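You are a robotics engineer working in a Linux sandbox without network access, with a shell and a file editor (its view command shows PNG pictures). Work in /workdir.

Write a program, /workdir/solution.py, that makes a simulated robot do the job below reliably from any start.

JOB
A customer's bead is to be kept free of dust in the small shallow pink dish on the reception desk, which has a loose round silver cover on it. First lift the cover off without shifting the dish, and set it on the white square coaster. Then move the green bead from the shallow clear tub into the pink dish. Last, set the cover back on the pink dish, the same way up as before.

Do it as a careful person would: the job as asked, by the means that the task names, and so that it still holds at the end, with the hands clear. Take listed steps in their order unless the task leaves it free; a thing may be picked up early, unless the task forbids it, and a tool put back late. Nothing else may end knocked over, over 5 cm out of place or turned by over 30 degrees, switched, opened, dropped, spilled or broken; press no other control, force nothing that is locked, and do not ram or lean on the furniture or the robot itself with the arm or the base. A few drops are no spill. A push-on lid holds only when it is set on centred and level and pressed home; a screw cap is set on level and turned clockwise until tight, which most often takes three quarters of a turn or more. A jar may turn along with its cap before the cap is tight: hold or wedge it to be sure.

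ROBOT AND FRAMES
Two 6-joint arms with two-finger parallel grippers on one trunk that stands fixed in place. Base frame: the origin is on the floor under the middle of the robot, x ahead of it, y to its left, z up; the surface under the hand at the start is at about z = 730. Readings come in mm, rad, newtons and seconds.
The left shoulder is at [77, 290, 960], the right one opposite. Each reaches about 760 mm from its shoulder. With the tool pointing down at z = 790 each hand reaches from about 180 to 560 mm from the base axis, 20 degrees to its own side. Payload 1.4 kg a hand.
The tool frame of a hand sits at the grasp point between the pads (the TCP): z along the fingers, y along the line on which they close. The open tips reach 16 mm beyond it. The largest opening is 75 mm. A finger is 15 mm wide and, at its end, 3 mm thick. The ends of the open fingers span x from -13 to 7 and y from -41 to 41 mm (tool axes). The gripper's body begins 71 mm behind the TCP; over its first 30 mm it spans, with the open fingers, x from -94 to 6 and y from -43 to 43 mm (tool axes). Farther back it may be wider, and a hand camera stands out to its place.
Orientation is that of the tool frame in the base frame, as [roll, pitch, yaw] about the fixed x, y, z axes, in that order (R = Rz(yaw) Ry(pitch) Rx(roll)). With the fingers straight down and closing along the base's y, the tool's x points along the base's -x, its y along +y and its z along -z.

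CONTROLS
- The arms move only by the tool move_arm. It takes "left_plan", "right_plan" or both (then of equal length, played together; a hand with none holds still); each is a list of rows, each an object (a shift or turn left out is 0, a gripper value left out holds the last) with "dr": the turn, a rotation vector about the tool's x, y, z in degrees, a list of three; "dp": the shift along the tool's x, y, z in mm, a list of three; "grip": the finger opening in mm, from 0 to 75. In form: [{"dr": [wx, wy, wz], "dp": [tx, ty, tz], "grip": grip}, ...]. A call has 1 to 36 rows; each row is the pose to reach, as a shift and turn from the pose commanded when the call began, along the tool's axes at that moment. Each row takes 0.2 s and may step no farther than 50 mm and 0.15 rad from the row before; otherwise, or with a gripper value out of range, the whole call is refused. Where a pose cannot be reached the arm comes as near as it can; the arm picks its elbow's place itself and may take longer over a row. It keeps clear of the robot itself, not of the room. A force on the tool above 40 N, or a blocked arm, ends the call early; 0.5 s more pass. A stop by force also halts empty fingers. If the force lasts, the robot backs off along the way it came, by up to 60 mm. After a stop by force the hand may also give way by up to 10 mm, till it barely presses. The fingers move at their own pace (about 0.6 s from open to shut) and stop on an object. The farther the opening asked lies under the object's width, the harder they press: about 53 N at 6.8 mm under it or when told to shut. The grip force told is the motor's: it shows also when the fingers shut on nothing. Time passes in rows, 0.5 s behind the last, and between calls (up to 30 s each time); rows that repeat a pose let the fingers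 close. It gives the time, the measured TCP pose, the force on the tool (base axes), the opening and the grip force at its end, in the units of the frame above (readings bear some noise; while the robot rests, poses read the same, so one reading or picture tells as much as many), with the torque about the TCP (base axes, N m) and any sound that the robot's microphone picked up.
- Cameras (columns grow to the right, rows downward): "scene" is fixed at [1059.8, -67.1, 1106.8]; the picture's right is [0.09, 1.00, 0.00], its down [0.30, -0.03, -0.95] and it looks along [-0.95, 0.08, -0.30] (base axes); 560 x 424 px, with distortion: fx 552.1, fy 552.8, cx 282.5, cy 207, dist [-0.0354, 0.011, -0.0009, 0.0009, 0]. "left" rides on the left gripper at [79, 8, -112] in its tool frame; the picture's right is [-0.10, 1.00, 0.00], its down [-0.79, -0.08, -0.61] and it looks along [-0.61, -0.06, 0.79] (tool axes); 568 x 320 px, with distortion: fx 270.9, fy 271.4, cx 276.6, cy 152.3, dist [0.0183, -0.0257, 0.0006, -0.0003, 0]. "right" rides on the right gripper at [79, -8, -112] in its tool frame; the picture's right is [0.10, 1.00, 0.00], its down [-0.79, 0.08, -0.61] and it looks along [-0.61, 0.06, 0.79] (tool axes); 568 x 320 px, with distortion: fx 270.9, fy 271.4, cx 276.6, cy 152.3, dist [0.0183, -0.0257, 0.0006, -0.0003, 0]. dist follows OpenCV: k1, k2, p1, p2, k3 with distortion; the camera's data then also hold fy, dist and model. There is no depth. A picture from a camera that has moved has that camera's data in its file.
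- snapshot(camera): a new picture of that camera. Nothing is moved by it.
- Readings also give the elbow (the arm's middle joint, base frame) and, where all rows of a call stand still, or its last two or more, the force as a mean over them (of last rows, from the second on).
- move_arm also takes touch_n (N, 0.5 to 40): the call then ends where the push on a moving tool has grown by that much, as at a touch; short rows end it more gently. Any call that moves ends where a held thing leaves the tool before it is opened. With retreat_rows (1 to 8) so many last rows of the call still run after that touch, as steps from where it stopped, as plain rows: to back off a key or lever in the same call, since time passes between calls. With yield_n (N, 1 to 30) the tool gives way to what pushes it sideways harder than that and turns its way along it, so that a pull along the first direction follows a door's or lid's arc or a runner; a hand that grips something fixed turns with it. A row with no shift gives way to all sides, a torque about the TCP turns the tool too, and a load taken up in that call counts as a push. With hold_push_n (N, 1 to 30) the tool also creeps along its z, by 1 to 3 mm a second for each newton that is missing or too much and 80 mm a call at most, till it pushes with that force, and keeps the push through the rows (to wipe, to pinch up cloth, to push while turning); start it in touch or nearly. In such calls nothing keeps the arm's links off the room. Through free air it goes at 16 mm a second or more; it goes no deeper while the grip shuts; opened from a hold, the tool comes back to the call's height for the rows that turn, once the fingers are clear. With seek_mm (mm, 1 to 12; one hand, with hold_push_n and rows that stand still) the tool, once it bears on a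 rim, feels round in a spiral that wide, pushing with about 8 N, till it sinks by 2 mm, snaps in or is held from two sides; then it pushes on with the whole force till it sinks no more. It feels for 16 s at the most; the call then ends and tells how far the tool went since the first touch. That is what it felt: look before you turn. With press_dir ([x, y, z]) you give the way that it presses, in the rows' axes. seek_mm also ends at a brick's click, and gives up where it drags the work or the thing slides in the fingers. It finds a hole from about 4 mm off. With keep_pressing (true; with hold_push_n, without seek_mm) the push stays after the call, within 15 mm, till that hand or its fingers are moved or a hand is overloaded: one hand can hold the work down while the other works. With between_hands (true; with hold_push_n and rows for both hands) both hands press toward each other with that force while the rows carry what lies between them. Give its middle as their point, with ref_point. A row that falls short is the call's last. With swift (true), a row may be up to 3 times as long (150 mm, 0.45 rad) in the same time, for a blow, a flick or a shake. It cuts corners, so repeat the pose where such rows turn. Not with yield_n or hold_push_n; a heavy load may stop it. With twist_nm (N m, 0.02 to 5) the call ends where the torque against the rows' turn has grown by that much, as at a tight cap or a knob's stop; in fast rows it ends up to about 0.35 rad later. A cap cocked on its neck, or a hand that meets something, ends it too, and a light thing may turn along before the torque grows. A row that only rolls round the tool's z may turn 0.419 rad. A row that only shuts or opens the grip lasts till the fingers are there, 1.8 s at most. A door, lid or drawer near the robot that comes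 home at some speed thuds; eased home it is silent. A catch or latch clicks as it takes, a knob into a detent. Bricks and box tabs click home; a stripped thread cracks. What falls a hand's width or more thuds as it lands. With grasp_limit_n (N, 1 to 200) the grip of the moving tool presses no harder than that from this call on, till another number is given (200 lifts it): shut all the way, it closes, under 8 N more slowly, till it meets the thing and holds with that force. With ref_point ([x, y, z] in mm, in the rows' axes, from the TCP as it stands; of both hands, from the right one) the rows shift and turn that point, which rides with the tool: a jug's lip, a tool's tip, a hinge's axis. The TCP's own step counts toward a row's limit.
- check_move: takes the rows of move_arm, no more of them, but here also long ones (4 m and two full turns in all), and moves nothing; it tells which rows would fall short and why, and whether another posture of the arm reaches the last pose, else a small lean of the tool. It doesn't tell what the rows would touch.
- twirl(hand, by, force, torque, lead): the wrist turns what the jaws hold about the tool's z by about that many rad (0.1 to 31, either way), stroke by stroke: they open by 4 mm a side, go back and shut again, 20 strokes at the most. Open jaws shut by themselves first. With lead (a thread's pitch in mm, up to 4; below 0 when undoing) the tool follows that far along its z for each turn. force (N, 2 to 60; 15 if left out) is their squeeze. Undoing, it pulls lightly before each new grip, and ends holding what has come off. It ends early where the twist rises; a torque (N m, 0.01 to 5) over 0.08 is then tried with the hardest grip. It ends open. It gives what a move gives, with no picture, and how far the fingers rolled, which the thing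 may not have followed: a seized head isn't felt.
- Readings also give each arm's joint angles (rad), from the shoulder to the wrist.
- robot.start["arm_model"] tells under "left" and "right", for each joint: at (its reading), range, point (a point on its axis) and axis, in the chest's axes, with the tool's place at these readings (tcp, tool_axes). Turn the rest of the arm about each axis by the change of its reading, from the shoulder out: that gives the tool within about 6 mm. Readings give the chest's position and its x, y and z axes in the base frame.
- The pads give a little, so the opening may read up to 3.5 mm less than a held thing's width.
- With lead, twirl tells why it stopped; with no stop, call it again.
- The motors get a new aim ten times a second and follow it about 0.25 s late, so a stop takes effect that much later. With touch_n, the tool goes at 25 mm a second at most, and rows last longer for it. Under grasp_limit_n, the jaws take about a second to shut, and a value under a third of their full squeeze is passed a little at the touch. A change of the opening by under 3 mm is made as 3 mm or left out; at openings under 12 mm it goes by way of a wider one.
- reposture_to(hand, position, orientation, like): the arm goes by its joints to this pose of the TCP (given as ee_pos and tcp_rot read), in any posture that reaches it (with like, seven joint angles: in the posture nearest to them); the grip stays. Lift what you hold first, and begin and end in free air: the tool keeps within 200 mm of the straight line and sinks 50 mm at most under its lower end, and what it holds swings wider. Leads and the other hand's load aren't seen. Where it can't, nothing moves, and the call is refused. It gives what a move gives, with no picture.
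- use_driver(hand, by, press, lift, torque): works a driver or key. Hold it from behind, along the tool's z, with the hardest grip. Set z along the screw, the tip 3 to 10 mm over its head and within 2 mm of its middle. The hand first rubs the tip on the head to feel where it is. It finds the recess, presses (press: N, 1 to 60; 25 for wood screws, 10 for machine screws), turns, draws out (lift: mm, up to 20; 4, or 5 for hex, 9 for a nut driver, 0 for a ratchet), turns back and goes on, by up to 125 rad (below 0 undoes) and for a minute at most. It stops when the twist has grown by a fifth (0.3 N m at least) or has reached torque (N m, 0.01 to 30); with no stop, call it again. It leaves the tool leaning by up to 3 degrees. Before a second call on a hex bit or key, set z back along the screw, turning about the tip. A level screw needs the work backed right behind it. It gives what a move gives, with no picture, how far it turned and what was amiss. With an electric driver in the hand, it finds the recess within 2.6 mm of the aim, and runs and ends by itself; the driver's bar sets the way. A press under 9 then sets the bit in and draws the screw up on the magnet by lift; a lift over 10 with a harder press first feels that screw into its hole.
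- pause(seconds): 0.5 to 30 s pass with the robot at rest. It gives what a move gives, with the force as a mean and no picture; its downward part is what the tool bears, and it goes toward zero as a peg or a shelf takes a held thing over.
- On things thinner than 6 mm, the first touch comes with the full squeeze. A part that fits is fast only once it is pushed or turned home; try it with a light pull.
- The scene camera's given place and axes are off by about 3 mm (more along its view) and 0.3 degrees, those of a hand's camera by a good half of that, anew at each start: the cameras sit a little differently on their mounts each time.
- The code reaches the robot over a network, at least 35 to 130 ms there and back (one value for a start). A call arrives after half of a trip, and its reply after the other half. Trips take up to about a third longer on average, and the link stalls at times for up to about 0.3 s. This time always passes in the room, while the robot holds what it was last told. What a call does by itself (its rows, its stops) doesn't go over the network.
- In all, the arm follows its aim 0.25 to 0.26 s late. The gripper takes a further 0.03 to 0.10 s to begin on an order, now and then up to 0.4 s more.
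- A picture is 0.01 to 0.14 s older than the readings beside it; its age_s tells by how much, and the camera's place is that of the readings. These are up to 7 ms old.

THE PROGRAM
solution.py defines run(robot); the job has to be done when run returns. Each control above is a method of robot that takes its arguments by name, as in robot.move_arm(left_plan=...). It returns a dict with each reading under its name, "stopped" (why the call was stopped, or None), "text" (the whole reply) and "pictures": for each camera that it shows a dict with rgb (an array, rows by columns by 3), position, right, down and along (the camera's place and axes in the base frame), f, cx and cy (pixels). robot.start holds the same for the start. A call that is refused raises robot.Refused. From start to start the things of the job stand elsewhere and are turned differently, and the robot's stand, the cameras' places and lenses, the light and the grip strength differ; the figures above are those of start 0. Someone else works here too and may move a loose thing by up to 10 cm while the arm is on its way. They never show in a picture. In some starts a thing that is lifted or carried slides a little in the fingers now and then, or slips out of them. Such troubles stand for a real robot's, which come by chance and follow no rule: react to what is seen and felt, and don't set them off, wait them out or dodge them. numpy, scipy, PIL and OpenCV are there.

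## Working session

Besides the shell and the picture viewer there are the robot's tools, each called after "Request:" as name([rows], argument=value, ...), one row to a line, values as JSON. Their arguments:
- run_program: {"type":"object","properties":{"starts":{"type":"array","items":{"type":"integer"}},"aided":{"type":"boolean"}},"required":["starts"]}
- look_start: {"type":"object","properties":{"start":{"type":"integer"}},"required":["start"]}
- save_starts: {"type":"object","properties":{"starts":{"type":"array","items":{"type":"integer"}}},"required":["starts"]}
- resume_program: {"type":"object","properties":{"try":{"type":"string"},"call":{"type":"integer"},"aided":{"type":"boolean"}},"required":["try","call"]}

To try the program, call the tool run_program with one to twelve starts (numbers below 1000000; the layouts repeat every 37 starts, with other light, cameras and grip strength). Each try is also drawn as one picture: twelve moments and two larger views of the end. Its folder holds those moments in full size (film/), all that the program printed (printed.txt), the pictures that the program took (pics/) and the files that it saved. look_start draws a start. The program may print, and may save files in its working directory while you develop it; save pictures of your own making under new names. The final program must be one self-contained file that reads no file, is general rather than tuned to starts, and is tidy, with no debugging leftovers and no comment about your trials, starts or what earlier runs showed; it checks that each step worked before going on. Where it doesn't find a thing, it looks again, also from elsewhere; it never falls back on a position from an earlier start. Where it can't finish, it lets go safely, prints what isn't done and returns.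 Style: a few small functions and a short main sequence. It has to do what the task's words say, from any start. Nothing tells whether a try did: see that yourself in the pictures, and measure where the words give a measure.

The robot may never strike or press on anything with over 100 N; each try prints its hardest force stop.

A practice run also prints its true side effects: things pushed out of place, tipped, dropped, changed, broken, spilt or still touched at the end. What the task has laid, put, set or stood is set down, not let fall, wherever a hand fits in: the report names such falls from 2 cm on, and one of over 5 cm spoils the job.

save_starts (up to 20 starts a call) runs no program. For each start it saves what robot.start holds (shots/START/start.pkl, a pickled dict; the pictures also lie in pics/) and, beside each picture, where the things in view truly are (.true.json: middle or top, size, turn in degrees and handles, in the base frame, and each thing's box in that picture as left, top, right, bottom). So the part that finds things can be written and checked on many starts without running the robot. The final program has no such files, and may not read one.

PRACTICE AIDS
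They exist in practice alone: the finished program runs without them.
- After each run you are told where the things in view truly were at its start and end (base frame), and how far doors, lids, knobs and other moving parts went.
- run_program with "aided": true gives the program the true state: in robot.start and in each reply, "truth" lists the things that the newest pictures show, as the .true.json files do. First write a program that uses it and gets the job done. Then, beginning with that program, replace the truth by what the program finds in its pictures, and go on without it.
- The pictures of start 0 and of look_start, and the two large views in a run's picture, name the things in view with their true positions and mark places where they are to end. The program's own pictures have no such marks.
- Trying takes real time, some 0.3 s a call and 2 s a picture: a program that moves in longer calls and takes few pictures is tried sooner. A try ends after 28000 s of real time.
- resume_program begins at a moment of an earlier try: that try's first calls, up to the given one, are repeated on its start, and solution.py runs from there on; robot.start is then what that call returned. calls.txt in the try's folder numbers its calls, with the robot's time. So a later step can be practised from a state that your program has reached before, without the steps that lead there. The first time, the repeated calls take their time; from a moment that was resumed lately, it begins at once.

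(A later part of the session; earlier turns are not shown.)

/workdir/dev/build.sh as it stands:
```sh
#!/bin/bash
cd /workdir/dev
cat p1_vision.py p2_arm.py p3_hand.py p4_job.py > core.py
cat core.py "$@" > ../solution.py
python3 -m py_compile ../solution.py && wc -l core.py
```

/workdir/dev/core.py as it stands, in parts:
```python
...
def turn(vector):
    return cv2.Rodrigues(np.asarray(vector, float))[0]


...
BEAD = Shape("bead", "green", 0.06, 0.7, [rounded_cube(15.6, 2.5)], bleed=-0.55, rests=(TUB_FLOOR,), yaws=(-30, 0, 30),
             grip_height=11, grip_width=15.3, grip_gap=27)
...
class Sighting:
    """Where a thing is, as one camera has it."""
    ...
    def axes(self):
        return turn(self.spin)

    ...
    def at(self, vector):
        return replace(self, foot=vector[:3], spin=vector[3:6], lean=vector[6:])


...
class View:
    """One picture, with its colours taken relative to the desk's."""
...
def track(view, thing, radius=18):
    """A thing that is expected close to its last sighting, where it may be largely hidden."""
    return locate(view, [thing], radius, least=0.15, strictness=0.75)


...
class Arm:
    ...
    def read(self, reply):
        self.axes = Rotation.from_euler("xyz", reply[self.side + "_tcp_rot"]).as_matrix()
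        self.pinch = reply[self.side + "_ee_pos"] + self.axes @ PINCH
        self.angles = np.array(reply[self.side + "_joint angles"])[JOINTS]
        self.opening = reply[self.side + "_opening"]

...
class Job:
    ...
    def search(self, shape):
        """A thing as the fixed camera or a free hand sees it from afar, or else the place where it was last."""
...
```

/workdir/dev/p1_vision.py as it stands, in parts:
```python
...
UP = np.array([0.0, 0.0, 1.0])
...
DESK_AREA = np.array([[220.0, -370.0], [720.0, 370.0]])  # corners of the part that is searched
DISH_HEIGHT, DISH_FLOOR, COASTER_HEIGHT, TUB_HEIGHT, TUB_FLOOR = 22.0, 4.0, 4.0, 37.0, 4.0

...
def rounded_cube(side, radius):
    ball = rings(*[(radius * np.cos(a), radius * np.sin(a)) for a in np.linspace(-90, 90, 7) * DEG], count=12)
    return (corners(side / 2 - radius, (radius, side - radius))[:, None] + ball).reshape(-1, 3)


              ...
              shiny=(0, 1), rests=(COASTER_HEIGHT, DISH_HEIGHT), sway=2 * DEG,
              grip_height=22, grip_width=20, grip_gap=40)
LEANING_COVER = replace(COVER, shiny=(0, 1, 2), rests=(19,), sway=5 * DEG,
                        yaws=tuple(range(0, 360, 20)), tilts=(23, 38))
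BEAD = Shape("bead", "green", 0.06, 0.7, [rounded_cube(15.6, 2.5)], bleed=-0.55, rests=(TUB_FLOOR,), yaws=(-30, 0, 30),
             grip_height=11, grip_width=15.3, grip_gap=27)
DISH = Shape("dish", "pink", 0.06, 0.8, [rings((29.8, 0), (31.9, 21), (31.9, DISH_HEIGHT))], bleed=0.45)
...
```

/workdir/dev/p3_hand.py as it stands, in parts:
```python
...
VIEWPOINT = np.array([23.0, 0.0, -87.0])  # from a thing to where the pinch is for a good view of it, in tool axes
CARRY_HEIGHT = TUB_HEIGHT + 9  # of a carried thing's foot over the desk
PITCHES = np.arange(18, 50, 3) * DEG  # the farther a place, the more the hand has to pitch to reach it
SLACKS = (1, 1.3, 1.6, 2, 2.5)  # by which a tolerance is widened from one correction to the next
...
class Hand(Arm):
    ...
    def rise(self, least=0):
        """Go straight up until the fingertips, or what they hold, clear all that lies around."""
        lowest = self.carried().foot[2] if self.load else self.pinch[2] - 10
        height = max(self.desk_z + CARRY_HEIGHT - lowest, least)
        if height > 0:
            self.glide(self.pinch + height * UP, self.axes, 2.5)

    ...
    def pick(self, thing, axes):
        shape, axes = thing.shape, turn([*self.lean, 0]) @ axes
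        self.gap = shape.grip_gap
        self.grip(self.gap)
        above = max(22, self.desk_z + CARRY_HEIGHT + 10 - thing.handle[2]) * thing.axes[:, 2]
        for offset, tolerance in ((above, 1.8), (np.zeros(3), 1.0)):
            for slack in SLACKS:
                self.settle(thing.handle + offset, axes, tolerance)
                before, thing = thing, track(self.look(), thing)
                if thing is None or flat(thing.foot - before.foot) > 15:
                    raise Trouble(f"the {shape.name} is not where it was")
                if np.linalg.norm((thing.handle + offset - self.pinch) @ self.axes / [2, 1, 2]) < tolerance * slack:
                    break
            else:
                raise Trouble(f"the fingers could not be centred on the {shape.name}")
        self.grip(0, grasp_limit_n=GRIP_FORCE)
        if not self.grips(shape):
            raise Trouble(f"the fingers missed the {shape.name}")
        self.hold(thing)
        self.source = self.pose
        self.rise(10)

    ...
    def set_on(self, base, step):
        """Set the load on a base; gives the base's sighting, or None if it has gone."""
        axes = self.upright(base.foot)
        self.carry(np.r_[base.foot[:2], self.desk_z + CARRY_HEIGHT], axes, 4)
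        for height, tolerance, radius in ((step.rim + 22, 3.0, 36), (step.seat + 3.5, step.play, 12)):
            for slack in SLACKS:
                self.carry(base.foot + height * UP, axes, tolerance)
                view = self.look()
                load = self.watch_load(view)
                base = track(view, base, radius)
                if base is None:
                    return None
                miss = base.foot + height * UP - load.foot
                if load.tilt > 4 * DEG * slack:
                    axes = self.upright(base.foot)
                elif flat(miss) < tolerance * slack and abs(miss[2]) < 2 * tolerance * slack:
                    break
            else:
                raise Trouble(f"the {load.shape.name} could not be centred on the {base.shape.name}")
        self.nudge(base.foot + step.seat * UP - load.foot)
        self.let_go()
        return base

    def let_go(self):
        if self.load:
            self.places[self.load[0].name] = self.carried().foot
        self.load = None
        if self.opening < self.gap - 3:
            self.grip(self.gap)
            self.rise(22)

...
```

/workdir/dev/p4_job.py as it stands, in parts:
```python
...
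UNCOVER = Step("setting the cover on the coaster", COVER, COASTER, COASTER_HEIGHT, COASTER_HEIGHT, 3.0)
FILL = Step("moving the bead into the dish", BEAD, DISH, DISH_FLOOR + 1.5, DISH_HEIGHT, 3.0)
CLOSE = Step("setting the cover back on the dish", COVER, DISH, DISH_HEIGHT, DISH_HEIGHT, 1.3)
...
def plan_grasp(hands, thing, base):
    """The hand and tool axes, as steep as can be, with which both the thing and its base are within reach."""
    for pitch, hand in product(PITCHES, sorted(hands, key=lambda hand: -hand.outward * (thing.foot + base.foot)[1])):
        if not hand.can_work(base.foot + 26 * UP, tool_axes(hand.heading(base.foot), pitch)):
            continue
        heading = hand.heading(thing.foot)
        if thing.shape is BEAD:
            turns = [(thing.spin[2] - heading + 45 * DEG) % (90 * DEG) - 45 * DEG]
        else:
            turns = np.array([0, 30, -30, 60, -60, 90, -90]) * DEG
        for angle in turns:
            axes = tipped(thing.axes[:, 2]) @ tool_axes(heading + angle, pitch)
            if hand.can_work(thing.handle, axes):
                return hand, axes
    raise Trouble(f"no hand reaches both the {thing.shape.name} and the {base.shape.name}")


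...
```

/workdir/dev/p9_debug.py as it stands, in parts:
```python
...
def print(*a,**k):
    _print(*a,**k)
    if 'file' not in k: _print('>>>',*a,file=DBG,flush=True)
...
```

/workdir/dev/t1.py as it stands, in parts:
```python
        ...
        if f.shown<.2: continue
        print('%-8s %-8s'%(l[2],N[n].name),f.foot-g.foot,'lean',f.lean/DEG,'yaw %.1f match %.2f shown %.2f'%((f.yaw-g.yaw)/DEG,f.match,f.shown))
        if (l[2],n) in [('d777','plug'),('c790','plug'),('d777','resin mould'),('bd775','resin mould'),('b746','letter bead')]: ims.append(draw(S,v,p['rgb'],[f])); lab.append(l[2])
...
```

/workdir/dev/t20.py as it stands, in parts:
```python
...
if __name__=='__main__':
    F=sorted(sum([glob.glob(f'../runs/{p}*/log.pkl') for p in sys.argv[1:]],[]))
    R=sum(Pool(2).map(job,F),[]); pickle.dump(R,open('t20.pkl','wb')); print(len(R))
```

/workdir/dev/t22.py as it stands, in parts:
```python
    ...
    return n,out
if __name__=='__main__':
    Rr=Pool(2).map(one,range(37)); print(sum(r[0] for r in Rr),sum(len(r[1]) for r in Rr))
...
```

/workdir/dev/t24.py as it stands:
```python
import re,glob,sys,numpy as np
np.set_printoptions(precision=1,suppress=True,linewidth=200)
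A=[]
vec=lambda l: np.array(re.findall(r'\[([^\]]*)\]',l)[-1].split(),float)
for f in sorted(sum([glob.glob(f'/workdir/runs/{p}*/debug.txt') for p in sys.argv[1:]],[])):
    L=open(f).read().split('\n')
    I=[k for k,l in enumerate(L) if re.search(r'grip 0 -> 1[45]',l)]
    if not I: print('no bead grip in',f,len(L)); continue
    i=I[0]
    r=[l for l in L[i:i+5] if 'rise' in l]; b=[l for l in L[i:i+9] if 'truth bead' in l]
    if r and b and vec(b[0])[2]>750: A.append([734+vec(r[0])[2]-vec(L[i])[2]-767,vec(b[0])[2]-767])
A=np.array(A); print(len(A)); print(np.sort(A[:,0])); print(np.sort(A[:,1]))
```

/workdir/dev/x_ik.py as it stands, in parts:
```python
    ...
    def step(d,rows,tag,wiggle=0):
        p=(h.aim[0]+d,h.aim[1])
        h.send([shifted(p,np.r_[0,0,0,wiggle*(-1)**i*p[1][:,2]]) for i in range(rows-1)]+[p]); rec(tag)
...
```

```bash
cd /workdir/dev; cat > t25.py <<'EOF'
"""bias of the bead's place as seen just before the grip, judged by where it then truly is over the dish"""
import pickle,sys,glob,re,numpy as np
from core import *
from multiprocessing import Pool
np.set_printoptions(precision=1,suppress=True,linewidth=200)
BL=(-0.55,-0.4,-0.25,-0.1)
def job(f):
    L=[e for e in pickle.load(open(f,'rb')) if e['args']]
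    k=[i for i,e in enumerate(L) if any(x['name']=='bead' and x['radius']==8 for x in e['fits'])]
    if not k: return
    e0,e1=L[k[0]-1],L[k[0]]
    D=[x['fit'] for x in e1['fits'] if x['name']=='dish' and x['fit'] is not None]
    if not D or e0['fits'][-1]['name']!='bead': return
    txt=open(f.replace('log.pkl','debug.txt')).read()
    creep=np.array(re.search(r'grip 0 -> 1[45].*\n\s*creep \[([^\]]*)\]',txt)[1].split(),float)
    v1=View(e1['pic'],*e1['args']); R=turn([*D[0][6:],0])
    true=D[0][:3]+e1['truth']['bead'][:3]-e1['truth']['dish'][:3]+[0,0,7.8]
    cam=v1.axes@(R@(true-v1.pivot)+v1.pivot-v1.eye)
    v=View(e0['pic'],*e0['args']); v.clear=np.unpackbits(e0['clear'])[:v.clear.size].reshape(v.clear.shape)
    out=[]
    for b in BL:
        g=Sighting(replace(BEAD,bleed=b),np.zeros(3)).at(e0['fits'][-1]['guess'])
        v.z_doubt=3; o=track(v,g)
        if o is None: return
        o=track(v,o) or o
        c=turn([*o.lean,0])@(o.foot+[0,0,7.8]-creep-v.pivot)+v.pivot
        out.append(np.r_[(c-(v.eye+cam@v.axes))[2],o.match*10])
    return f.split('/')[2],np.array(out)
if __name__=='__main__':
    R=[r for r in Pool(2).map(job,sorted(sum([glob.glob(f'../runs/{p}*/log.pkl') for p in sys.argv[1:]],[]))) if r]
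    A=np.array([r[1] for r in R]); print(len(A))
    for i,b in enumerate(BL): print(b,'z bias mean %.1f sd %.1f'%(A[:,i,0].mean(),A[:,i,0].std()),'match %.2f'%(A[:,i,1].mean()/10),np.sort(A[:,i,0]))
EOF
python3 t25.py 014 016 017
```

```text
28
-0.55 z bias mean 2.9 sd 1.3 match 0.90 [0.3 1.  1.2 1.3 1.8 1.9 1.9 1.9 2.1 2.3 2.4 2.5 2.5 3.1 3.1 3.2 3.3 3.4 3.6 3.6 3.8 3.9 4.  4.2 4.2 4.3 4.3 6.3]
-0.4 z bias mean 2.1 sd 1.2 match 0.90 [-0.3  0.1  0.5  0.5  0.9  1.   1.1  1.1  1.5  1.6  1.6  1.7  1.7  2.2  2.4  2.5  2.5  2.6  2.7  2.8  2.9  3.   3.2  3.3  3.4  3.4  3.5  5.5]
-0.25 z bias mean 1.3 sd 1.2 match 0.91 [-1.1 -0.7 -0.4 -0.3 -0.  -0.   0.3  0.4  0.4  0.8  0.9  0.9  0.9  1.5  1.6  1.7  1.8  1.8  1.8  2.   2.   2.2  2.5  2.5  2.5  2.6  2.7  4.5]
-0.1 z bias mean 0.5 sd 1.2 match 0.90 [-1.8 -1.4 -1.1 -1.1 -0.9 -0.8 -0.5 -0.5 -0.4  0.1  0.1  0.1  0.2  0.5  0.8  0.9  1.   1.1  1.1  1.2  1.2  1.3  1.5  1.6  1.6  1.8  1.8  3.6]
```

```bash
cd /workdir/dev; sed -i 's/^BL=.*/BL=((16,-0.55),(16,-0.6),(15.8,-0.3),(15.6,0))/; s/replace(BEAD,bleed=b)/replace(BEAD,bleed=b[1],parts=[rounded_cube(b[0],2.5)])/' t25.py; python3 t25.py 014 016 017; python3 - <<'EOF'
import json,glob
for f in glob.glob('/workdir/shots/0/pics/*scene*.true.json'):
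    j=json.load(open(f))
    for t in (j if isinstance(j,list) else j['things']):
        if t['name'] in('letter bead','plug'): print(t)
EOF
```

```text
28
(16, -0.55) z bias mean 0.3 sd 1.2 match 0.90 [-2.2 -1.4 -1.4 -1.1 -0.9 -0.9 -0.8 -0.5 -0.3 -0.3 -0.3 -0.   0.1  0.5  0.7  0.7  0.7  0.8  0.8  0.9  0.9  1.2  1.3  1.4  1.4  1.5  1.5  3.8]
(16, -0.6) z bias mean 0.5 sd 1.2 match 0.90 [-2.  -1.1 -1.1 -0.9 -0.7 -0.7 -0.5 -0.3 -0.3 -0.1 -0.   0.2  0.4  0.7  0.9  1.   1.   1.   1.1  1.1  1.2  1.4  1.6  1.7  1.7  1.7  1.8  4. ]
(15.8, -0.3) z bias mean 0.2 sd 1.2 match 0.90 [-2.2 -1.4 -1.4 -1.3 -1.1 -1.  -0.8 -0.7 -0.7 -0.4 -0.3 -0.1 -0.1  0.4  0.6  0.6  0.7  0.7  0.9  1.   1.   1.   1.3  1.4  1.4  1.5  1.5  3.6]
(15.6, 0) z bias mean -0.1 sd 1.2 match 0.90 [-2.4 -1.8 -1.6 -1.6 -1.4 -1.3 -1.1 -1.  -0.9 -0.5 -0.5 -0.4 -0.2 -0.1  0.2  0.3  0.4  0.5  0.5  0.6  0.7  0.7  0.9  0.9  1.1  1.2  1.3  3. ]
{'name': 'plug', 'centre': [450.0, -10.0, 766.0], 'size': [68.0, 68.0, 27.0], 'yaw': -90.0, 'tilt': 0, 'foot_top_z': [752.0, 779.0], 'handles': [[450.0, -10.0, 775.0]], 'box': [258, 308, 313, 343]}
{'name': 'letter bead', 'centre': [490.0, -180.0, 742.0], 'size': [16.0, 16.0, 16.0], 'yaw': -90.0, 'tilt': 0, 'foot_top_z': [734.0, 750.0], 'box': [136, 352, 152, 370]}
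```

```bash
cd /workdir/dev; python3 - <<'EOF'
s=open('p1_vision.py').read()
s=s.replace("grip_height=22, grip_width=20, grip_gap=40)","grip_height=19.5, grip_width=20, grip_gap=40)")
s=s.replace("[rounded_cube(15.6, 2.5)]","[rounded_cube(16, 2.5)]").replace("grip_height=11, grip_width=15.3","grip_height=11.5, grip_width=15.3")
open('p1_vision.py','w').write(s)
s=open('p3_hand.py').read()
s=s.replace("CARRY_HEIGHT = TUB_HEIGHT + 9  # of a carried thing's foot over the desk\n","CARRY_HEIGHT = TUB_HEIGHT + 10  # of a carried thing's foot over the desk\nHOVER = 25  # how far over a thing the hand takes aim\n")
s=s.replace("above = max(22, ","above = max(HOVER, ").replace("self.rise(22)","self.rise(HOVER)").replace("(step.rim + 22, 3.0, 36)","(step.rim + HOVER, 3.0, 36)")
open('p3_hand.py','w').write(s)
s=open('p4_job.py').read()
s=s.replace("DISH_FLOOR + 1.5,","DISH_FLOOR,").replace("base.foot + 26 * UP","base.foot + 24 * UP")
open('p4_job.py','w').write(s)
EOF
./build.sh p9_debug.py; python3 t22.py | head -2
```

```text
803 core.py
1576 9
Counter({('dish', '100', 'fill'): 7, ('dish', '100', 'close'): 2})
```

Request:
run_program(starts=[312,313,314,315,316,317,318,319,9,13,305,307], aided=true)

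```text
start 312: the program ran to its end; ended at 204 s after 108 calls; force stops 0; side effects: none; picture: runs/018_start312/film.png
truly, at the start (base frame, mm): plug middle [500.0, -60.0, 766.0], turned -90.0 degrees; blank coaster middle [414.0, 107.0, 732.0], turned 120.0 degrees; letter bead middle [540.0, -230.0, 742.0], turned -90.0 degrees; resin mould middle [500.0, -60.0, 741.0], turned -90.0 degrees; price stand middle [570.0, -373.0, 880.0], turned -178.0 degrees; block frame middle [400.0, -537.0, 1120.0], turned -98.0 degrees; lidded tub middle [544.0, -234.0, 749.0], turned -90.0 degrees; water bottle middle [709.0, -284.0, 864.0], turned -90.0 degrees; craft case lid middle [548.0, 419.0, 791.0], turned to -0.0 degrees (shut 0.0, open 115.0)
truly, at the end (base frame, mm): plug middle [501.0, -59.0, 766.0], turned -107.0 degrees; blank coaster middle [413.0, 108.0, 732.0], turned 120.0 degrees; letter bead middle [500.0, -59.0, 742.0], turned -67.0 degrees; resin mould middle [500.0, -60.0, 741.0], turned -90.0 degrees; price stand middle [570.0, -373.0, 880.0], turned -178.0 degrees; lidded tub middle [544.0, -234.0, 749.0], turned -90.0 degrees; craft case lid middle [548.0, 419.0, 791.0], turned to -0.0 degrees (shut 0.0, open 115.0); block frame middle [400.0, -537.0, 1120.0], turned -98.0 degrees; craft case middle [548.0, 419.0, 755.0], turned -58.0 degrees; water bottle middle [709.0, -284.0, 864.0], turned -90.0 degrees
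truly, parts that move: craft case lid turns from 0 (shut) to 115 (open) degrees: -0 at the start, -0 to -0 on the way, -0 at the end
Done: the bead lies in the dish and the cover is back on it.

start 313: the program ran to its end; ended at 186 s after 96 calls; force stops 0; side effects: none; picture: runs/018_start313/film.png
truly, at the start (base frame, mm): plug middle [450.0, -10.0, 766.0], turned -90.0 degrees; blank coaster middle [543.0, 171.0, 732.0], turned -100.0 degrees; letter bead middle [490.0, -180.0, 742.0], turned -90.0 degrees; resin mould middle [450.0, -10.0, 741.0], turned -90.0 degrees; lidded tub middle [494.0, -184.0, 749.0], turned -90.0 degrees; price stand middle [520.0, -323.0, 880.0], turned -178.0 degrees; lid middle [659.0, -234.0, 993.0], turned -90.0 degrees; water bottle middle [659.0, -234.0, 864.0], turned -90.0 degrees; drink flask lid middle [712.0, 207.0, 878.0], turned -90.0 degrees; craft case lid middle [498.0, 469.0, 791.0], turned to -0.0 degrees (shut 0.0, open 115.0)
truly, at the end (base frame, mm): plug middle [449.0, -11.0, 766.0], turned -93.0 degrees; blank coaster middle [543.0, 171.0, 732.0], turned -100.0 degrees; resin mould middle [449.0, -11.0, 741.0], turned -90.0 degrees; price stand middle [520.0, -323.0, 880.0], turned -178.0 degrees; lidded tub middle [494.0, -184.0, 749.0], turned -90.0 degrees; craft case lid middle [498.0, 469.0, 791.0], turned to -0.0 degrees (shut 0.0, open 115.0); craft case middle [498.0, 469.0, 755.0], turned -58.0 degrees; lid middle [659.0, -234.0, 993.0], turned -90.0 degrees; water bottle middle [659.0, -234.0, 864.0], turned -90.0 degrees; drink flask lid middle [712.0, 207.0, 878.0], turned -90.0 degrees
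truly, parts that move: craft case lid turns from 0 (shut) to 115 (open) degrees: -0 at the start, -0 to -0 on the way, -0 at the end
Done: the bead lies in the dish and the cover is back on it.

start 314: the program ran to its end; ended at 179 s after 94 calls; force stops 0; side effects: none; picture: runs/018_start314/film.png
truly, at the start (base frame, mm): plug middle [450.0, -10.0, 766.0], turned -90.0 degrees; blank coaster middle [318.0, 105.0, 732.0], turned -156.0 degrees; letter bead middle [490.0, -180.0, 742.0], turned -90.0 degrees; resin mould middle [450.0, -10.0, 741.0], turned -90.0 degrees; price stand middle [520.0, -323.0, 880.0], turned -178.0 degrees; lidded tub middle [494.0, -184.0, 749.0], turned -90.0 degrees; lid middle [659.0, -234.0, 993.0], turned -90.0 degrees; water bottle middle [659.0, -234.0, 864.0], turned -90.0 degrees; block frame middle [350.0, -487.0, 1120.0], turned -98.0 degrees; mobile phone middle [686.0, -83.0, 734.0], turned 10.0 degrees
truly, at the end (base frame, mm): plug middle [452.0, -11.0, 766.0], turned -58.0 degrees; blank coaster middle [318.0, 105.0, 732.0], turned -156.0 degrees; resin mould middle [450.0, -10.0, 741.0], turned -90.0 degrees; price stand middle [520.0, -323.0, 880.0], turned -178.0 degrees; lidded tub middle [494.0, -183.0, 749.0], turned -90.0 degrees; block frame middle [350.0, -487.0, 1120.0], turned -98.0 degrees; craft case lid middle [498.0, 469.0, 791.0], turned to -0.0 degrees (shut 0.0, open 115.0); craft case middle [498.0, 469.0, 755.0], turned -58.0 degrees; water bottle middle [659.0, -234.0, 864.0], turned -90.0 degrees; drink flask lid middle [712.0, 207.0, 878.0], turned -90.0 degrees
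truly, parts that move: craft case lid turns from 0 (shut) to 115 (open) degrees: -0 at the start, -0 to -0 on the way, -0 at the end
Done: the bead lies in the dish and the cover is back on it.

start 315: the program ran to its end; ended at 177 s after 90 calls; force stops 0; side effects: none; picture: runs/018_start315/film.png
truly, at the start (base frame, mm): plug middle [450.0, -10.0, 766.0], turned -90.0 degrees; blank coaster middle [450.0, 169.0, 732.0], turned -138.0 degrees; letter bead middle [490.0, -180.0, 742.0], turned -90.0 degrees; resin mould middle [450.0, -10.0, 741.0], turned -90.0 degrees; lidded tub middle [494.0, -184.0, 749.0], turned -90.0 degrees; price stand middle [520.0, -323.0, 880.0], turned -178.0 degrees; block frame middle [350.0, -487.0, 1120.0], turned -98.0 degrees; water bottle middle [659.0, -234.0, 864.0], turned -90.0 degrees; drink flask lid middle [712.0, 207.0, 878.0], turned -90.0 degrees; craft case lid middle [498.0, 469.0, 791.0], turned to -0.0 degrees (shut 0.0, open 115.0); drink flask middle [712.0, 207.0, 793.0], turned -90.0 degrees
truly, at the end (base frame, mm): plug middle [450.0, -10.0, 766.0], turned -97.0 degrees; blank coaster middle [450.0, 169.0, 732.0], turned -138.0 degrees; resin mould middle [450.0, -10.0, 741.0], turned -90.0 degrees; price stand middle [520.0, -323.0, 880.0], turned -178.0 degrees; lidded tub middle [494.0, -184.0, 749.0], turned -90.0 degrees; block frame middle [350.0, -487.0, 1120.0], turned -98.0 degrees; craft case lid middle [498.0, 469.0, 791.0], turned to -0.0 degrees (shut 0.0, open 115.0); craft case middle [498.0, 469.0, 755.0], turned -58.0 degrees; water bottle middle [659.0, -234.0, 864.0], turned -90.0 degrees; drink flask lid middle [712.0, 207.0, 878.0], turned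 -90.0 degrees
truly, parts that move: craft case lid turns from 0 (shut) to 115 (open) degrees: -0 at the start, -0 to -0 on the way, -0 at the end
Done: the bead lies in the dish and the cover is back on it.

start 316: the program ran to its end; ended at 181 s after 97 calls; force stops 0; side effects: none; picture: runs/018_start316/film.png
truly, at the start (base frame, mm): plug middle [450.0, -10.0, 766.0], turned -90.0 degrees; blank coaster middle [551.0, 79.0, 732.0], turned -97.0 degrees; letter bead middle [490.0, -180.0, 742.0], turned -90.0 degrees; resin mould middle [450.0, -10.0, 741.0], turned -90.0 degrees; lidded tub middle [494.0, -184.0, 749.0], turned -90.0 degrees; price stand middle [520.0, -323.0, 880.0], turned -178.0 degrees; lid middle [659.0, -234.0, 993.0], turned -90.0 degrees; water bottle middle [659.0, -234.0, 864.0], turned -90.0 degrees; mobile phone middle [686.0, -83.0, 734.0], turned 10.0 degrees; drink flask lid middle [712.0, 207.0, 878.0], turned -90.0 degrees; craft case lid middle [498.0, 469.0, 791.0], turned to -0.0 degrees (shut 0.0, open 115.0)
truly, at the end (base frame, mm): plug middle [451.0, -10.0, 766.0], turned -112.0 degrees; blank coaster middle [551.0, 79.0, 732.0], turned -97.0 degrees; resin mould middle [450.0, -10.0, 741.0], turned -90.0 degrees; price stand middle [520.0, -323.0, 880.0], turned -178.0 degrees; lidded tub middle [494.0, -184.0, 749.0], turned -90.0 degrees; craft case lid middle [498.0, 469.0, 791.0], turned to -0.0 degrees (shut 0.0, open 115.0); craft case middle [498.0, 469.0, 755.0], turned -58.0 degrees; lid middle [659.0, -234.0, 993.0], turned -90.0 degrees; water bottle middle [659.0, -234.0, 864.0], turned -90.0 degrees; drink flask lid middle [712.0, 207.0, 878.0], turned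 -90.0 degrees
truly, parts that move: craft case lid turns from 0 (shut) to 115 (open) degrees: -0 at the start, -0 to -0 on the way, -0 at the end
Done: the bead lies in the dish and the cover is back on it.

start 317: the program ran to its end; ended at 174 s after 90 calls; force stops 0; side effects: none; picture: runs/018_start317/film.png
truly, at the start (base frame, mm): plug middle [500.0, 40.0, 766.0], turned -90.0 degrees; blank coaster middle [446.0, 200.0, 732.0], turned 167.0 degrees; letter bead middle [540.0, -130.0, 742.0], turned -90.0 degrees; resin mould middle [500.0, 40.0, 741.0], turned -90.0 degrees; block frame middle [400.0, -437.0, 1120.0], turned -98.0 degrees; price stand middle [570.0, -273.0, 880.0], turned -178.0 degrees; lidded tub middle [544.0, -134.0, 749.0], turned -90.0 degrees; water bottle middle [709.0, -184.0, 864.0], turned -90.0 degrees
truly, at the end (base frame, mm): plug middle [501.0, 39.0, 766.0], turned -105.0 degrees; blank coaster middle [446.0, 200.0, 732.0], turned 167.0 degrees; resin mould middle [500.0, 40.0, 741.0], turned -90.0 degrees; block frame middle [400.0, -437.0, 1120.0], turned -98.0 degrees; price stand middle [570.0, -273.0, 880.0], turned -178.0 degrees; lidded tub middle [544.0, -134.0, 749.0], turned -90.0 degrees; craft case lid middle [548.0, 519.0, 791.0], turned to -0.0 degrees (shut 0.0, open 115.0); craft case middle [548.0, 519.0, 755.0], turned -58.0 degrees; water bottle middle [709.0, -184.0, 864.0], turned -90.0 degrees
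truly, parts that move: craft case lid turns from 0 (shut) to 115 (open) degrees: -0 at the start, -0 to -0 on the way, -0 at the end
Done: the bead lies in the dish and the cover is back on it.

start 318: the program ran to its end; ended at 169 s after 86 calls; force stops 0; side effects: none; picture: runs/018_start318/film.png
truly, at the start (base frame, mm): plug middle [500.0, -10.0, 766.0], turned -90.0 degrees; blank coaster middle [578.0, 130.0, 732.0], turned -31.0 degrees; letter bead middle [540.0, -180.0, 742.0], turned -90.0 degrees; resin mould middle [500.0, -10.0, 741.0], turned -90.0 degrees; block frame middle [400.0, -487.0, 1120.0], turned -98.0 degrees; price stand middle [570.0, -323.0, 880.0], turned -178.0 degrees; lidded tub middle [544.0, -184.0, 749.0], turned -90.0 degrees; lid middle [709.0, -234.0, 993.0], turned -90.0 degrees
truly, at the end (base frame, mm): plug middle [502.0, -11.0, 766.0], turned -98.0 degrees; blank coaster middle [578.0, 130.0, 732.0], turned -31.0 degrees; resin mould middle [500.0, -10.0, 741.0], turned -90.0 degrees; price stand middle [570.0, -323.0, 880.0], turned -178.0 degrees; block frame middle [400.0, -487.0, 1120.0], turned -98.0 degrees; lidded tub middle [544.0, -184.0, 749.0], turned -90.0 degrees; craft case lid middle [548.0, 469.0, 791.0], turned to -0.0 degrees (shut 0.0, open 115.0); craft case middle [548.0, 469.0, 755.0], turned -58.0 degrees; lid middle [709.0, -234.0, 993.0], turned -90.0 degrees; water bottle middle [709.0, -234.0, 864.0], turned -90.0 degrees
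truly, parts that move: craft case lid turns from 0 (shut) to 115 (open) degrees: -0 at the start, -0 to -0 on the way, -0 at the end
Done: the bead lies in the dish and the cover is back on it.

start 319: the program ran to its end; ended at 188 s after 99 calls; force stops 0; side effects: none; picture: runs/018_start319/film.png
truly, at the start (base frame, mm): plug middle [450.0, -60.0, 766.0], turned -90.0 degrees; blank coaster middle [535.0, 79.0, 732.0], turned 158.0 degrees; letter bead middle [490.0, -230.0, 742.0], turned -90.0 degrees; resin mould middle [450.0, -60.0, 741.0], turned -90.0 degrees; lidded tub middle [494.0, -234.0, 749.0], turned -90.0 degrees; price stand middle [520.0, -373.0, 880.0], turned -178.0 degrees; lid middle [659.0, -284.0, 993.0], turned -90.0 degrees; craft case lid middle [498.0, 419.0, 791.0], turned to -0.0 degrees (shut 0.0, open 115.0); drink flask lid middle [712.0, 157.0, 878.0], turned -90.0 degrees; block frame middle [350.0, -537.0, 1120.0], turned -98.0 degrees; water bottle middle [659.0, -284.0, 864.0], turned -90.0 degrees; craft case middle [498.0, 419.0, 755.0], turned -58.0 degrees; drink flask middle [712.0, 157.0, 793.0], turned -90.0 degrees
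truly, at the end (base frame, mm): plug middle [451.0, -61.0, 766.0], turned -94.0 degrees; blank coaster middle [535.0, 79.0, 732.0], turned 158.0 degrees; resin mould middle [450.0, -60.0, 741.0], turned -90.0 degrees; price stand middle [520.0, -373.0, 880.0], turned -178.0 degrees; lidded tub middle [494.0, -234.0, 749.0], turned -90.0 degrees; craft case lid middle [498.0, 419.0, 791.0], turned to -0.0 degrees (shut 0.0, open 115.0); craft case middle [498.0, 419.0, 755.0], turned -58.0 degrees; block frame middle [350.0, -537.0, 1120.0], turned -98.0 degrees; lid middle [659.0, -284.0, 993.0], turned -90.0 degrees; water bottle middle [659.0, -284.0, 864.0], turned -90.0 degrees; drink flask lid middle [712.0, 157.0, 878.0], turned -90.0 degrees
truly, parts that move: craft case lid turns from 0 (shut) to 115 (open) degrees: -0 at the start, -0 to -0 on the way, -0 at the end
Done: the bead lies in the dish and the cover is back on it.

start 9: the program ran to its end; ended at 208 s after 107 calls; force stops 0; side effects: none; picture: runs/018_start9/film.png
truly, at the start (base frame, mm): plug middle [550.0, -10.0, 766.0], turned -90.0 degrees; blank coaster middle [565.0, 134.0, 732.0], turned 37.0 degrees; letter bead middle [590.0, -180.0, 742.0], turned -90.0 degrees; resin mould middle [550.0, -10.0, 741.0], turned -90.0 degrees; lidded tub middle [594.0, -184.0, 749.0], turned -90.0 degrees; price stand middle [620.0, -323.0, 880.0], turned -178.0 degrees; lid middle [759.0, -234.0, 993.0], turned -90.0 degrees; water bottle middle [759.0, -234.0, 864.0], turned -90.0 degrees
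truly, at the end (base frame, mm): plug middle [552.0, -11.0, 766.0], turned -88.0 degrees; blank coaster middle [565.0, 134.0, 732.0], turned 37.0 degrees; resin mould middle [550.0, -10.0, 741.0], turned -90.0 degrees; price stand middle [620.0, -323.0, 880.0], turned -178.0 degrees; lidded tub middle [594.0, -184.0, 749.0], turned -90.0 degrees; craft case lid middle [598.0, 469.0, 791.0], turned to -0.0 degrees (shut 0.0, open 115.0); craft case middle [598.0, 469.0, 755.0], turned -58.0 degrees
truly, parts that move: craft case lid turns from 0 (shut) to 115 (open) degrees: -0 at the start, -0 to -0 on the way, -0 at the end
Done: the bead lies in the dish and the cover is back on it.

start 13: the program ran to its end; ended at 170 s after 90 calls; force stops 0; side effects: none; picture: runs/018_start13/film.png
truly, at the start (base frame, mm): plug middle [500.0, 40.0, 766.0], turned -90.0 degrees; blank coaster middle [415.0, 175.0, 732.0], turned -86.0 degrees; letter bead middle [540.0, -130.0, 742.0], turned -90.0 degrees; resin mould middle [500.0, 40.0, 741.0], turned -90.0 degrees; lidded tub middle [544.0, -134.0, 749.0], turned -90.0 degrees; price stand middle [570.0, -273.0, 880.0], turned -178.0 degrees; lid middle [709.0, -184.0, 993.0], turned -90.0 degrees; drink flask lid middle [762.0, 257.0, 878.0], turned -90.0 degrees; water bottle middle [709.0, -184.0, 864.0], turned -90.0 degrees; craft case lid middle [548.0, 519.0, 791.0], turned to -0.0 degrees (shut 0.0, open 115.0); drink flask middle [762.0, 257.0, 793.0], turned -90.0 degrees
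truly, at the end (base frame, mm): plug middle [500.0, 40.0, 766.0], turned -105.0 degrees; blank coaster middle [415.0, 175.0, 732.0], turned -86.0 degrees; resin mould middle [500.0, 40.0, 741.0], turned -90.0 degrees; price stand middle [570.0, -273.0, 880.0], turned -178.0 degrees; lidded tub middle [544.0, -134.0, 749.0], turned -90.0 degrees; craft case lid middle [548.0, 519.0, 791.0], turned to -0.0 degrees (shut 0.0, open 115.0); craft case middle [548.0, 519.0, 755.0], turned -58.0 degrees; lid middle [709.0, -184.0, 993.0], turned -90.0 degrees; water bottle middle [709.0, -184.0, 864.0], turned -90.0 degrees
truly, parts that move: craft case lid turns from 0 (shut) to 115 (open) degrees: -0 at the start, -0 to -0 on the way, -0 at the end
Done: the bead lies in the dish and the cover is back on it.

start 305: the program ran to its end; ended at 195 s after 101 calls; force stops 0; side effects: none; picture: runs/018_start305/film.png
truly, at the start (base frame, mm): plug middle [550.0, -10.0, 766.0], turned -90.0 degrees; blank coaster middle [565.0, 134.0, 732.0], turned 37.0 degrees; letter bead middle [590.0, -180.0, 742.0], turned -90.0 degrees; resin mould middle [550.0, -10.0, 741.0], turned -90.0 degrees; lidded tub middle [594.0, -184.0, 749.0], turned -90.0 degrees; price stand middle [620.0, -323.0, 880.0], turned -178.0 degrees; lid middle [759.0, -234.0, 993.0], turned -90.0 degrees; water bottle middle [759.0, -234.0, 864.0], turned -90.0 degrees
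truly, at the end (base frame, mm): plug middle [551.0, -10.0, 766.0], turned -85.0 degrees; blank coaster middle [565.0, 134.0, 732.0], turned 37.0 degrees; resin mould middle [550.0, -10.0, 741.0], turned -90.0 degrees; price stand middle [620.0, -323.0, 880.0], turned -178.0 degrees; lidded tub middle [594.0, -184.0, 749.0], turned -90.0 degrees; craft case lid middle [598.0, 469.0, 791.0], turned to -0.0 degrees (shut 0.0, open 115.0); craft case middle [598.0, 469.0, 755.0], turned -58.0 degrees
truly, parts that move: craft case lid turns from 0 (shut) to 115 (open) degrees: -0 at the start, -0 to -0 on the way, -0 at the end
Done: the bead lies in the dish and the cover is back on it.

start 307: the program ran to its end; ended at 188 s after 100 calls; force stops 0; side effects: none; picture: runs/018_start307/film.png
truly, at the start (base frame, mm): plug middle [500.0, 40.0, 766.0], turned -90.0 degrees; blank coaster middle [482.0, 237.0, 732.0], turned -31.0 degrees; letter bead middle [540.0, -130.0, 742.0], turned -90.0 degrees; resin mould middle [500.0, 40.0, 741.0], turned -90.0 degrees; lidded tub middle [544.0, -134.0, 749.0], turned -90.0 degrees; price stand middle [570.0, -273.0, 880.0], turned -178.0 degrees; block frame middle [400.0, -437.0, 1120.0], turned -98.0 degrees; craft case lid middle [548.0, 519.0, 791.0], turned to -0.0 degrees (shut 0.0, open 115.0); water bottle middle [709.0, -184.0, 864.0], turned -90.0 degrees
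truly, at the end (base frame, mm): plug middle [502.0, 39.0, 766.0], turned -77.0 degrees; blank coaster middle [482.0, 237.0, 732.0], turned -31.0 degrees; resin mould middle [500.0, 40.0, 741.0], turned -90.0 degrees; block frame middle [400.0, -437.0, 1120.0], turned -98.0 degrees; price stand middle [570.0, -273.0, 880.0], turned -178.0 degrees; lidded tub middle [544.0, -134.0, 749.0], turned -90.0 degrees; craft case lid middle [548.0, 519.0, 791.0], turned to -0.0 degrees (shut 0.0, open 115.0); craft case middle [548.0, 519.0, 755.0], turned -58.0 degrees; water bottle middle [709.0, -184.0, 864.0], turned -90.0 degrees
truly, parts that move: craft case lid turns from 0 (shut) to 115 (open) degrees: -0 at the start, -0 to -0 on the way, -0 at the end
Done: the bead lies in the dish and the cover is back on it.
```

```bash
cd /workdir/dev; python3 t23.py 018 | cut -c1-200; python3 t24.py 018; grep -h " down " ../runs/018*/debug.txt | awk '{ $1=""; print }' | paste - - - | cut -c1-170; grep -H "truth dish\|truth tub\|truth coaster\|none" ../runs/018*/debug.txt | grep -v "cover: none (r24)" | cut -c9-150; grep -h "grip 0" ../runs/018*/debug.txt | awk '{printf "%s ",$5}'; python3 t7.py 018 | head -5
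```

```text
018_start13 bead open 15.2 15.2 before [-0.8 -0.7 -0.1] creep  [-0.1  0.1 -0.2] then [ 0.4  0.7 -2.2] [ 2.2  1.8 -3.6]
018_start305 bead open 15.4 15.4 before [-0.3 -0.3 -0.4] creep  [-0.   0.1 -0. ] then [-1.4 -0.7 -0.8] [-0.6 -0.2 -1.5] [ 7.9  5.5 -1.6]
018_start307 bead open 15.6 15.6 before [1.5 0.3 0.3] creep  [-0.5 -0.2 -0. ] then [ 3.9  4.  -2. ] [4.7 5.4 0.5]
12
[ 6.1  6.6  7.1  7.9  8.4  8.4  9.1  9.8 10.3 10.4 10.8 12.4]
[ 6.  6.  6.  8.  8.  8.  9.  9. 10. 10. 11. 12.]
 down [ 0.5 -0.1 -2.7] miss [-0.5 -0.5 0.4]	 down [-0.8 0.4 -4.6] miss [-1.1 -0.3 -1.1]	 down [-1.4 0.6 -3. ] miss [ 0.2 -0.1 -0.8]
 down [ 0. 0.1 -1.3] miss [ 0. -0.2 -0.2]	 down [ 1.2 0.8 -5.8] miss [-1.7 -1.8 -5. ]	 down [ 0.2 -0.3 -2. ] miss [-1.5 -0.6 0.3]
 down [ 1.7 0.8 -2.6] miss [ 1.3 0.4 -0.4]	 down [ 1.4 -0.9 -3.8] miss [-0.9 -1.6 -1.5]	 down [ 0.4 0.8 -3. ] miss [-0.7 0.2 -1.6]
 down [1. 0.6 0.2] miss [0.6 0.3 0. ]	 down [-1.8 -1. -6.4] miss [-1.2 -0.3 -1.3]	 down [-0.2 0.6 -2.6] miss [-0.1 -0.3 0.9]
 down [ 1.6 0.4 -2.6] miss [0.9 0.1 0.3]	 down [-1.5 0.5 -4.7] miss [-0.1 0.6 -0.1]	 down [-0.4 0.2 -2.7] miss [ 0.5 0.3 -1. ]
 down [ 0.9 -1. -2. ] miss [ 0.6 -0.6 0.5]	 down [-0.8 -0.5 -3.5] miss [-0.9 -0.2 -0.7]	 down [ 0.2 0.2 -2.1] miss [-1.3 1.2 -1.4]
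 down [-1. -2.2 -1.9] miss [-0.5 -1.1 0.9]	 down [-0.2 0.5 -4.3] miss [-0. -1.5 -0.6]	 down [ 0.2 -0.4 -1.9] miss [-0.1 -0.1 -0.1]
 down [ 2.9 -0.3 0.4] miss [-0.6 0.8 -1.4]	 down [ 0.8 1.9 -3.8] miss [ 0.8 -0.5 0.2]	 down [-1.7 -0. -3.2] miss [-0.5 0.3 -0.7]
 down [ 0.1 -0.2 -2.4] miss [ 1.2 -0.4 0.5]	 down [ 0.6 1.4 -4. ] miss [-0.9 -0.5 -0.8]	 down [ 0.8 -1.1 -1.7] miss [-0.1 -0.5 -0.6]
 down [ 2.2 -0.7 -0.1] miss [-0. -0.5 -0.5]	 down [-0.8 0.5 -1.6] miss [-1.5 0.1 1.1]	 down [-0.8 -1.3 -3.4] miss [-1.6 0.2 0.9]
 down [-0.8 -0.8 -5. ] miss [-0.5 -0.6 -0.2]	 down [ 1.3 -1.9 -2.7] miss [ 0.1 -1. -0.7]	 down [-1. -0.1 -3.9] miss [-0.6 -0.4 0.6]
 down [ 1.5 -1.3 -2.2] miss [ 0.8 -0.2 0.2]	 down [-0.2 -1. -7.1] miss [-1.4 -0.6 -2.5]	 down [-1.1 -0.2 -3.9] miss [-1.1 0.6 -1.8]
018_start313/debug.txt:    bead: none (r60)
018_start318/debug.txt:    bead: none (r8)
19.6 15.2 19.2 19.8 15.4 19.8 19.8 15.6 19.8 19.9 15.0 19.6 19.8 15.2 19.8 19.9 15.4 19.2 19.7 15.1 19.9 19.8 15.3 19.8 19.8 15.2 19.7 19.8 15.2 19.8 19.7 15.4 19.9 19.7 15.3 20.1 ('cover', 'coaster', 'near') 31 dist,out,side,z,ray,tied-out mean [154.3  -0.1   0.    0.1  -0.1   0. ] sd [3.3 0.6 0.3 0.6 0.7 0.8]
('cover', 'coaster', 'far') 12 dist,out,side,z,ray,tied-out mean [240.3  -1.6  -0.3   0.3  -1.3  -1.3] sd [3.  1.1 0.5 0.4 0.9 1.1]
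('bead', 'dish', 'near') 30 dist,out,side,z,ray,tied-out mean [151.6   3.   -0.   -1.4   3.2   1.1] sd [2.8 2.6 0.4 1.2 2.6 2. ]
('cover', 'dish', 'near') 33 dist,out,side,z,ray,tied-out mean [153.7  -0.9   0.    0.2  -0.8  -0.6] sd [3.2 0.4 0.3 0.5 0.5 0.6]
('cover', 'dish', 'far') 12 dist,out,side,z,ray,tied-out mean [229.2   0.2  -0.1  -0.8   0.7  -0.7] sd [2.5 0.6 0.3 0.5 0.8 0.4]
```

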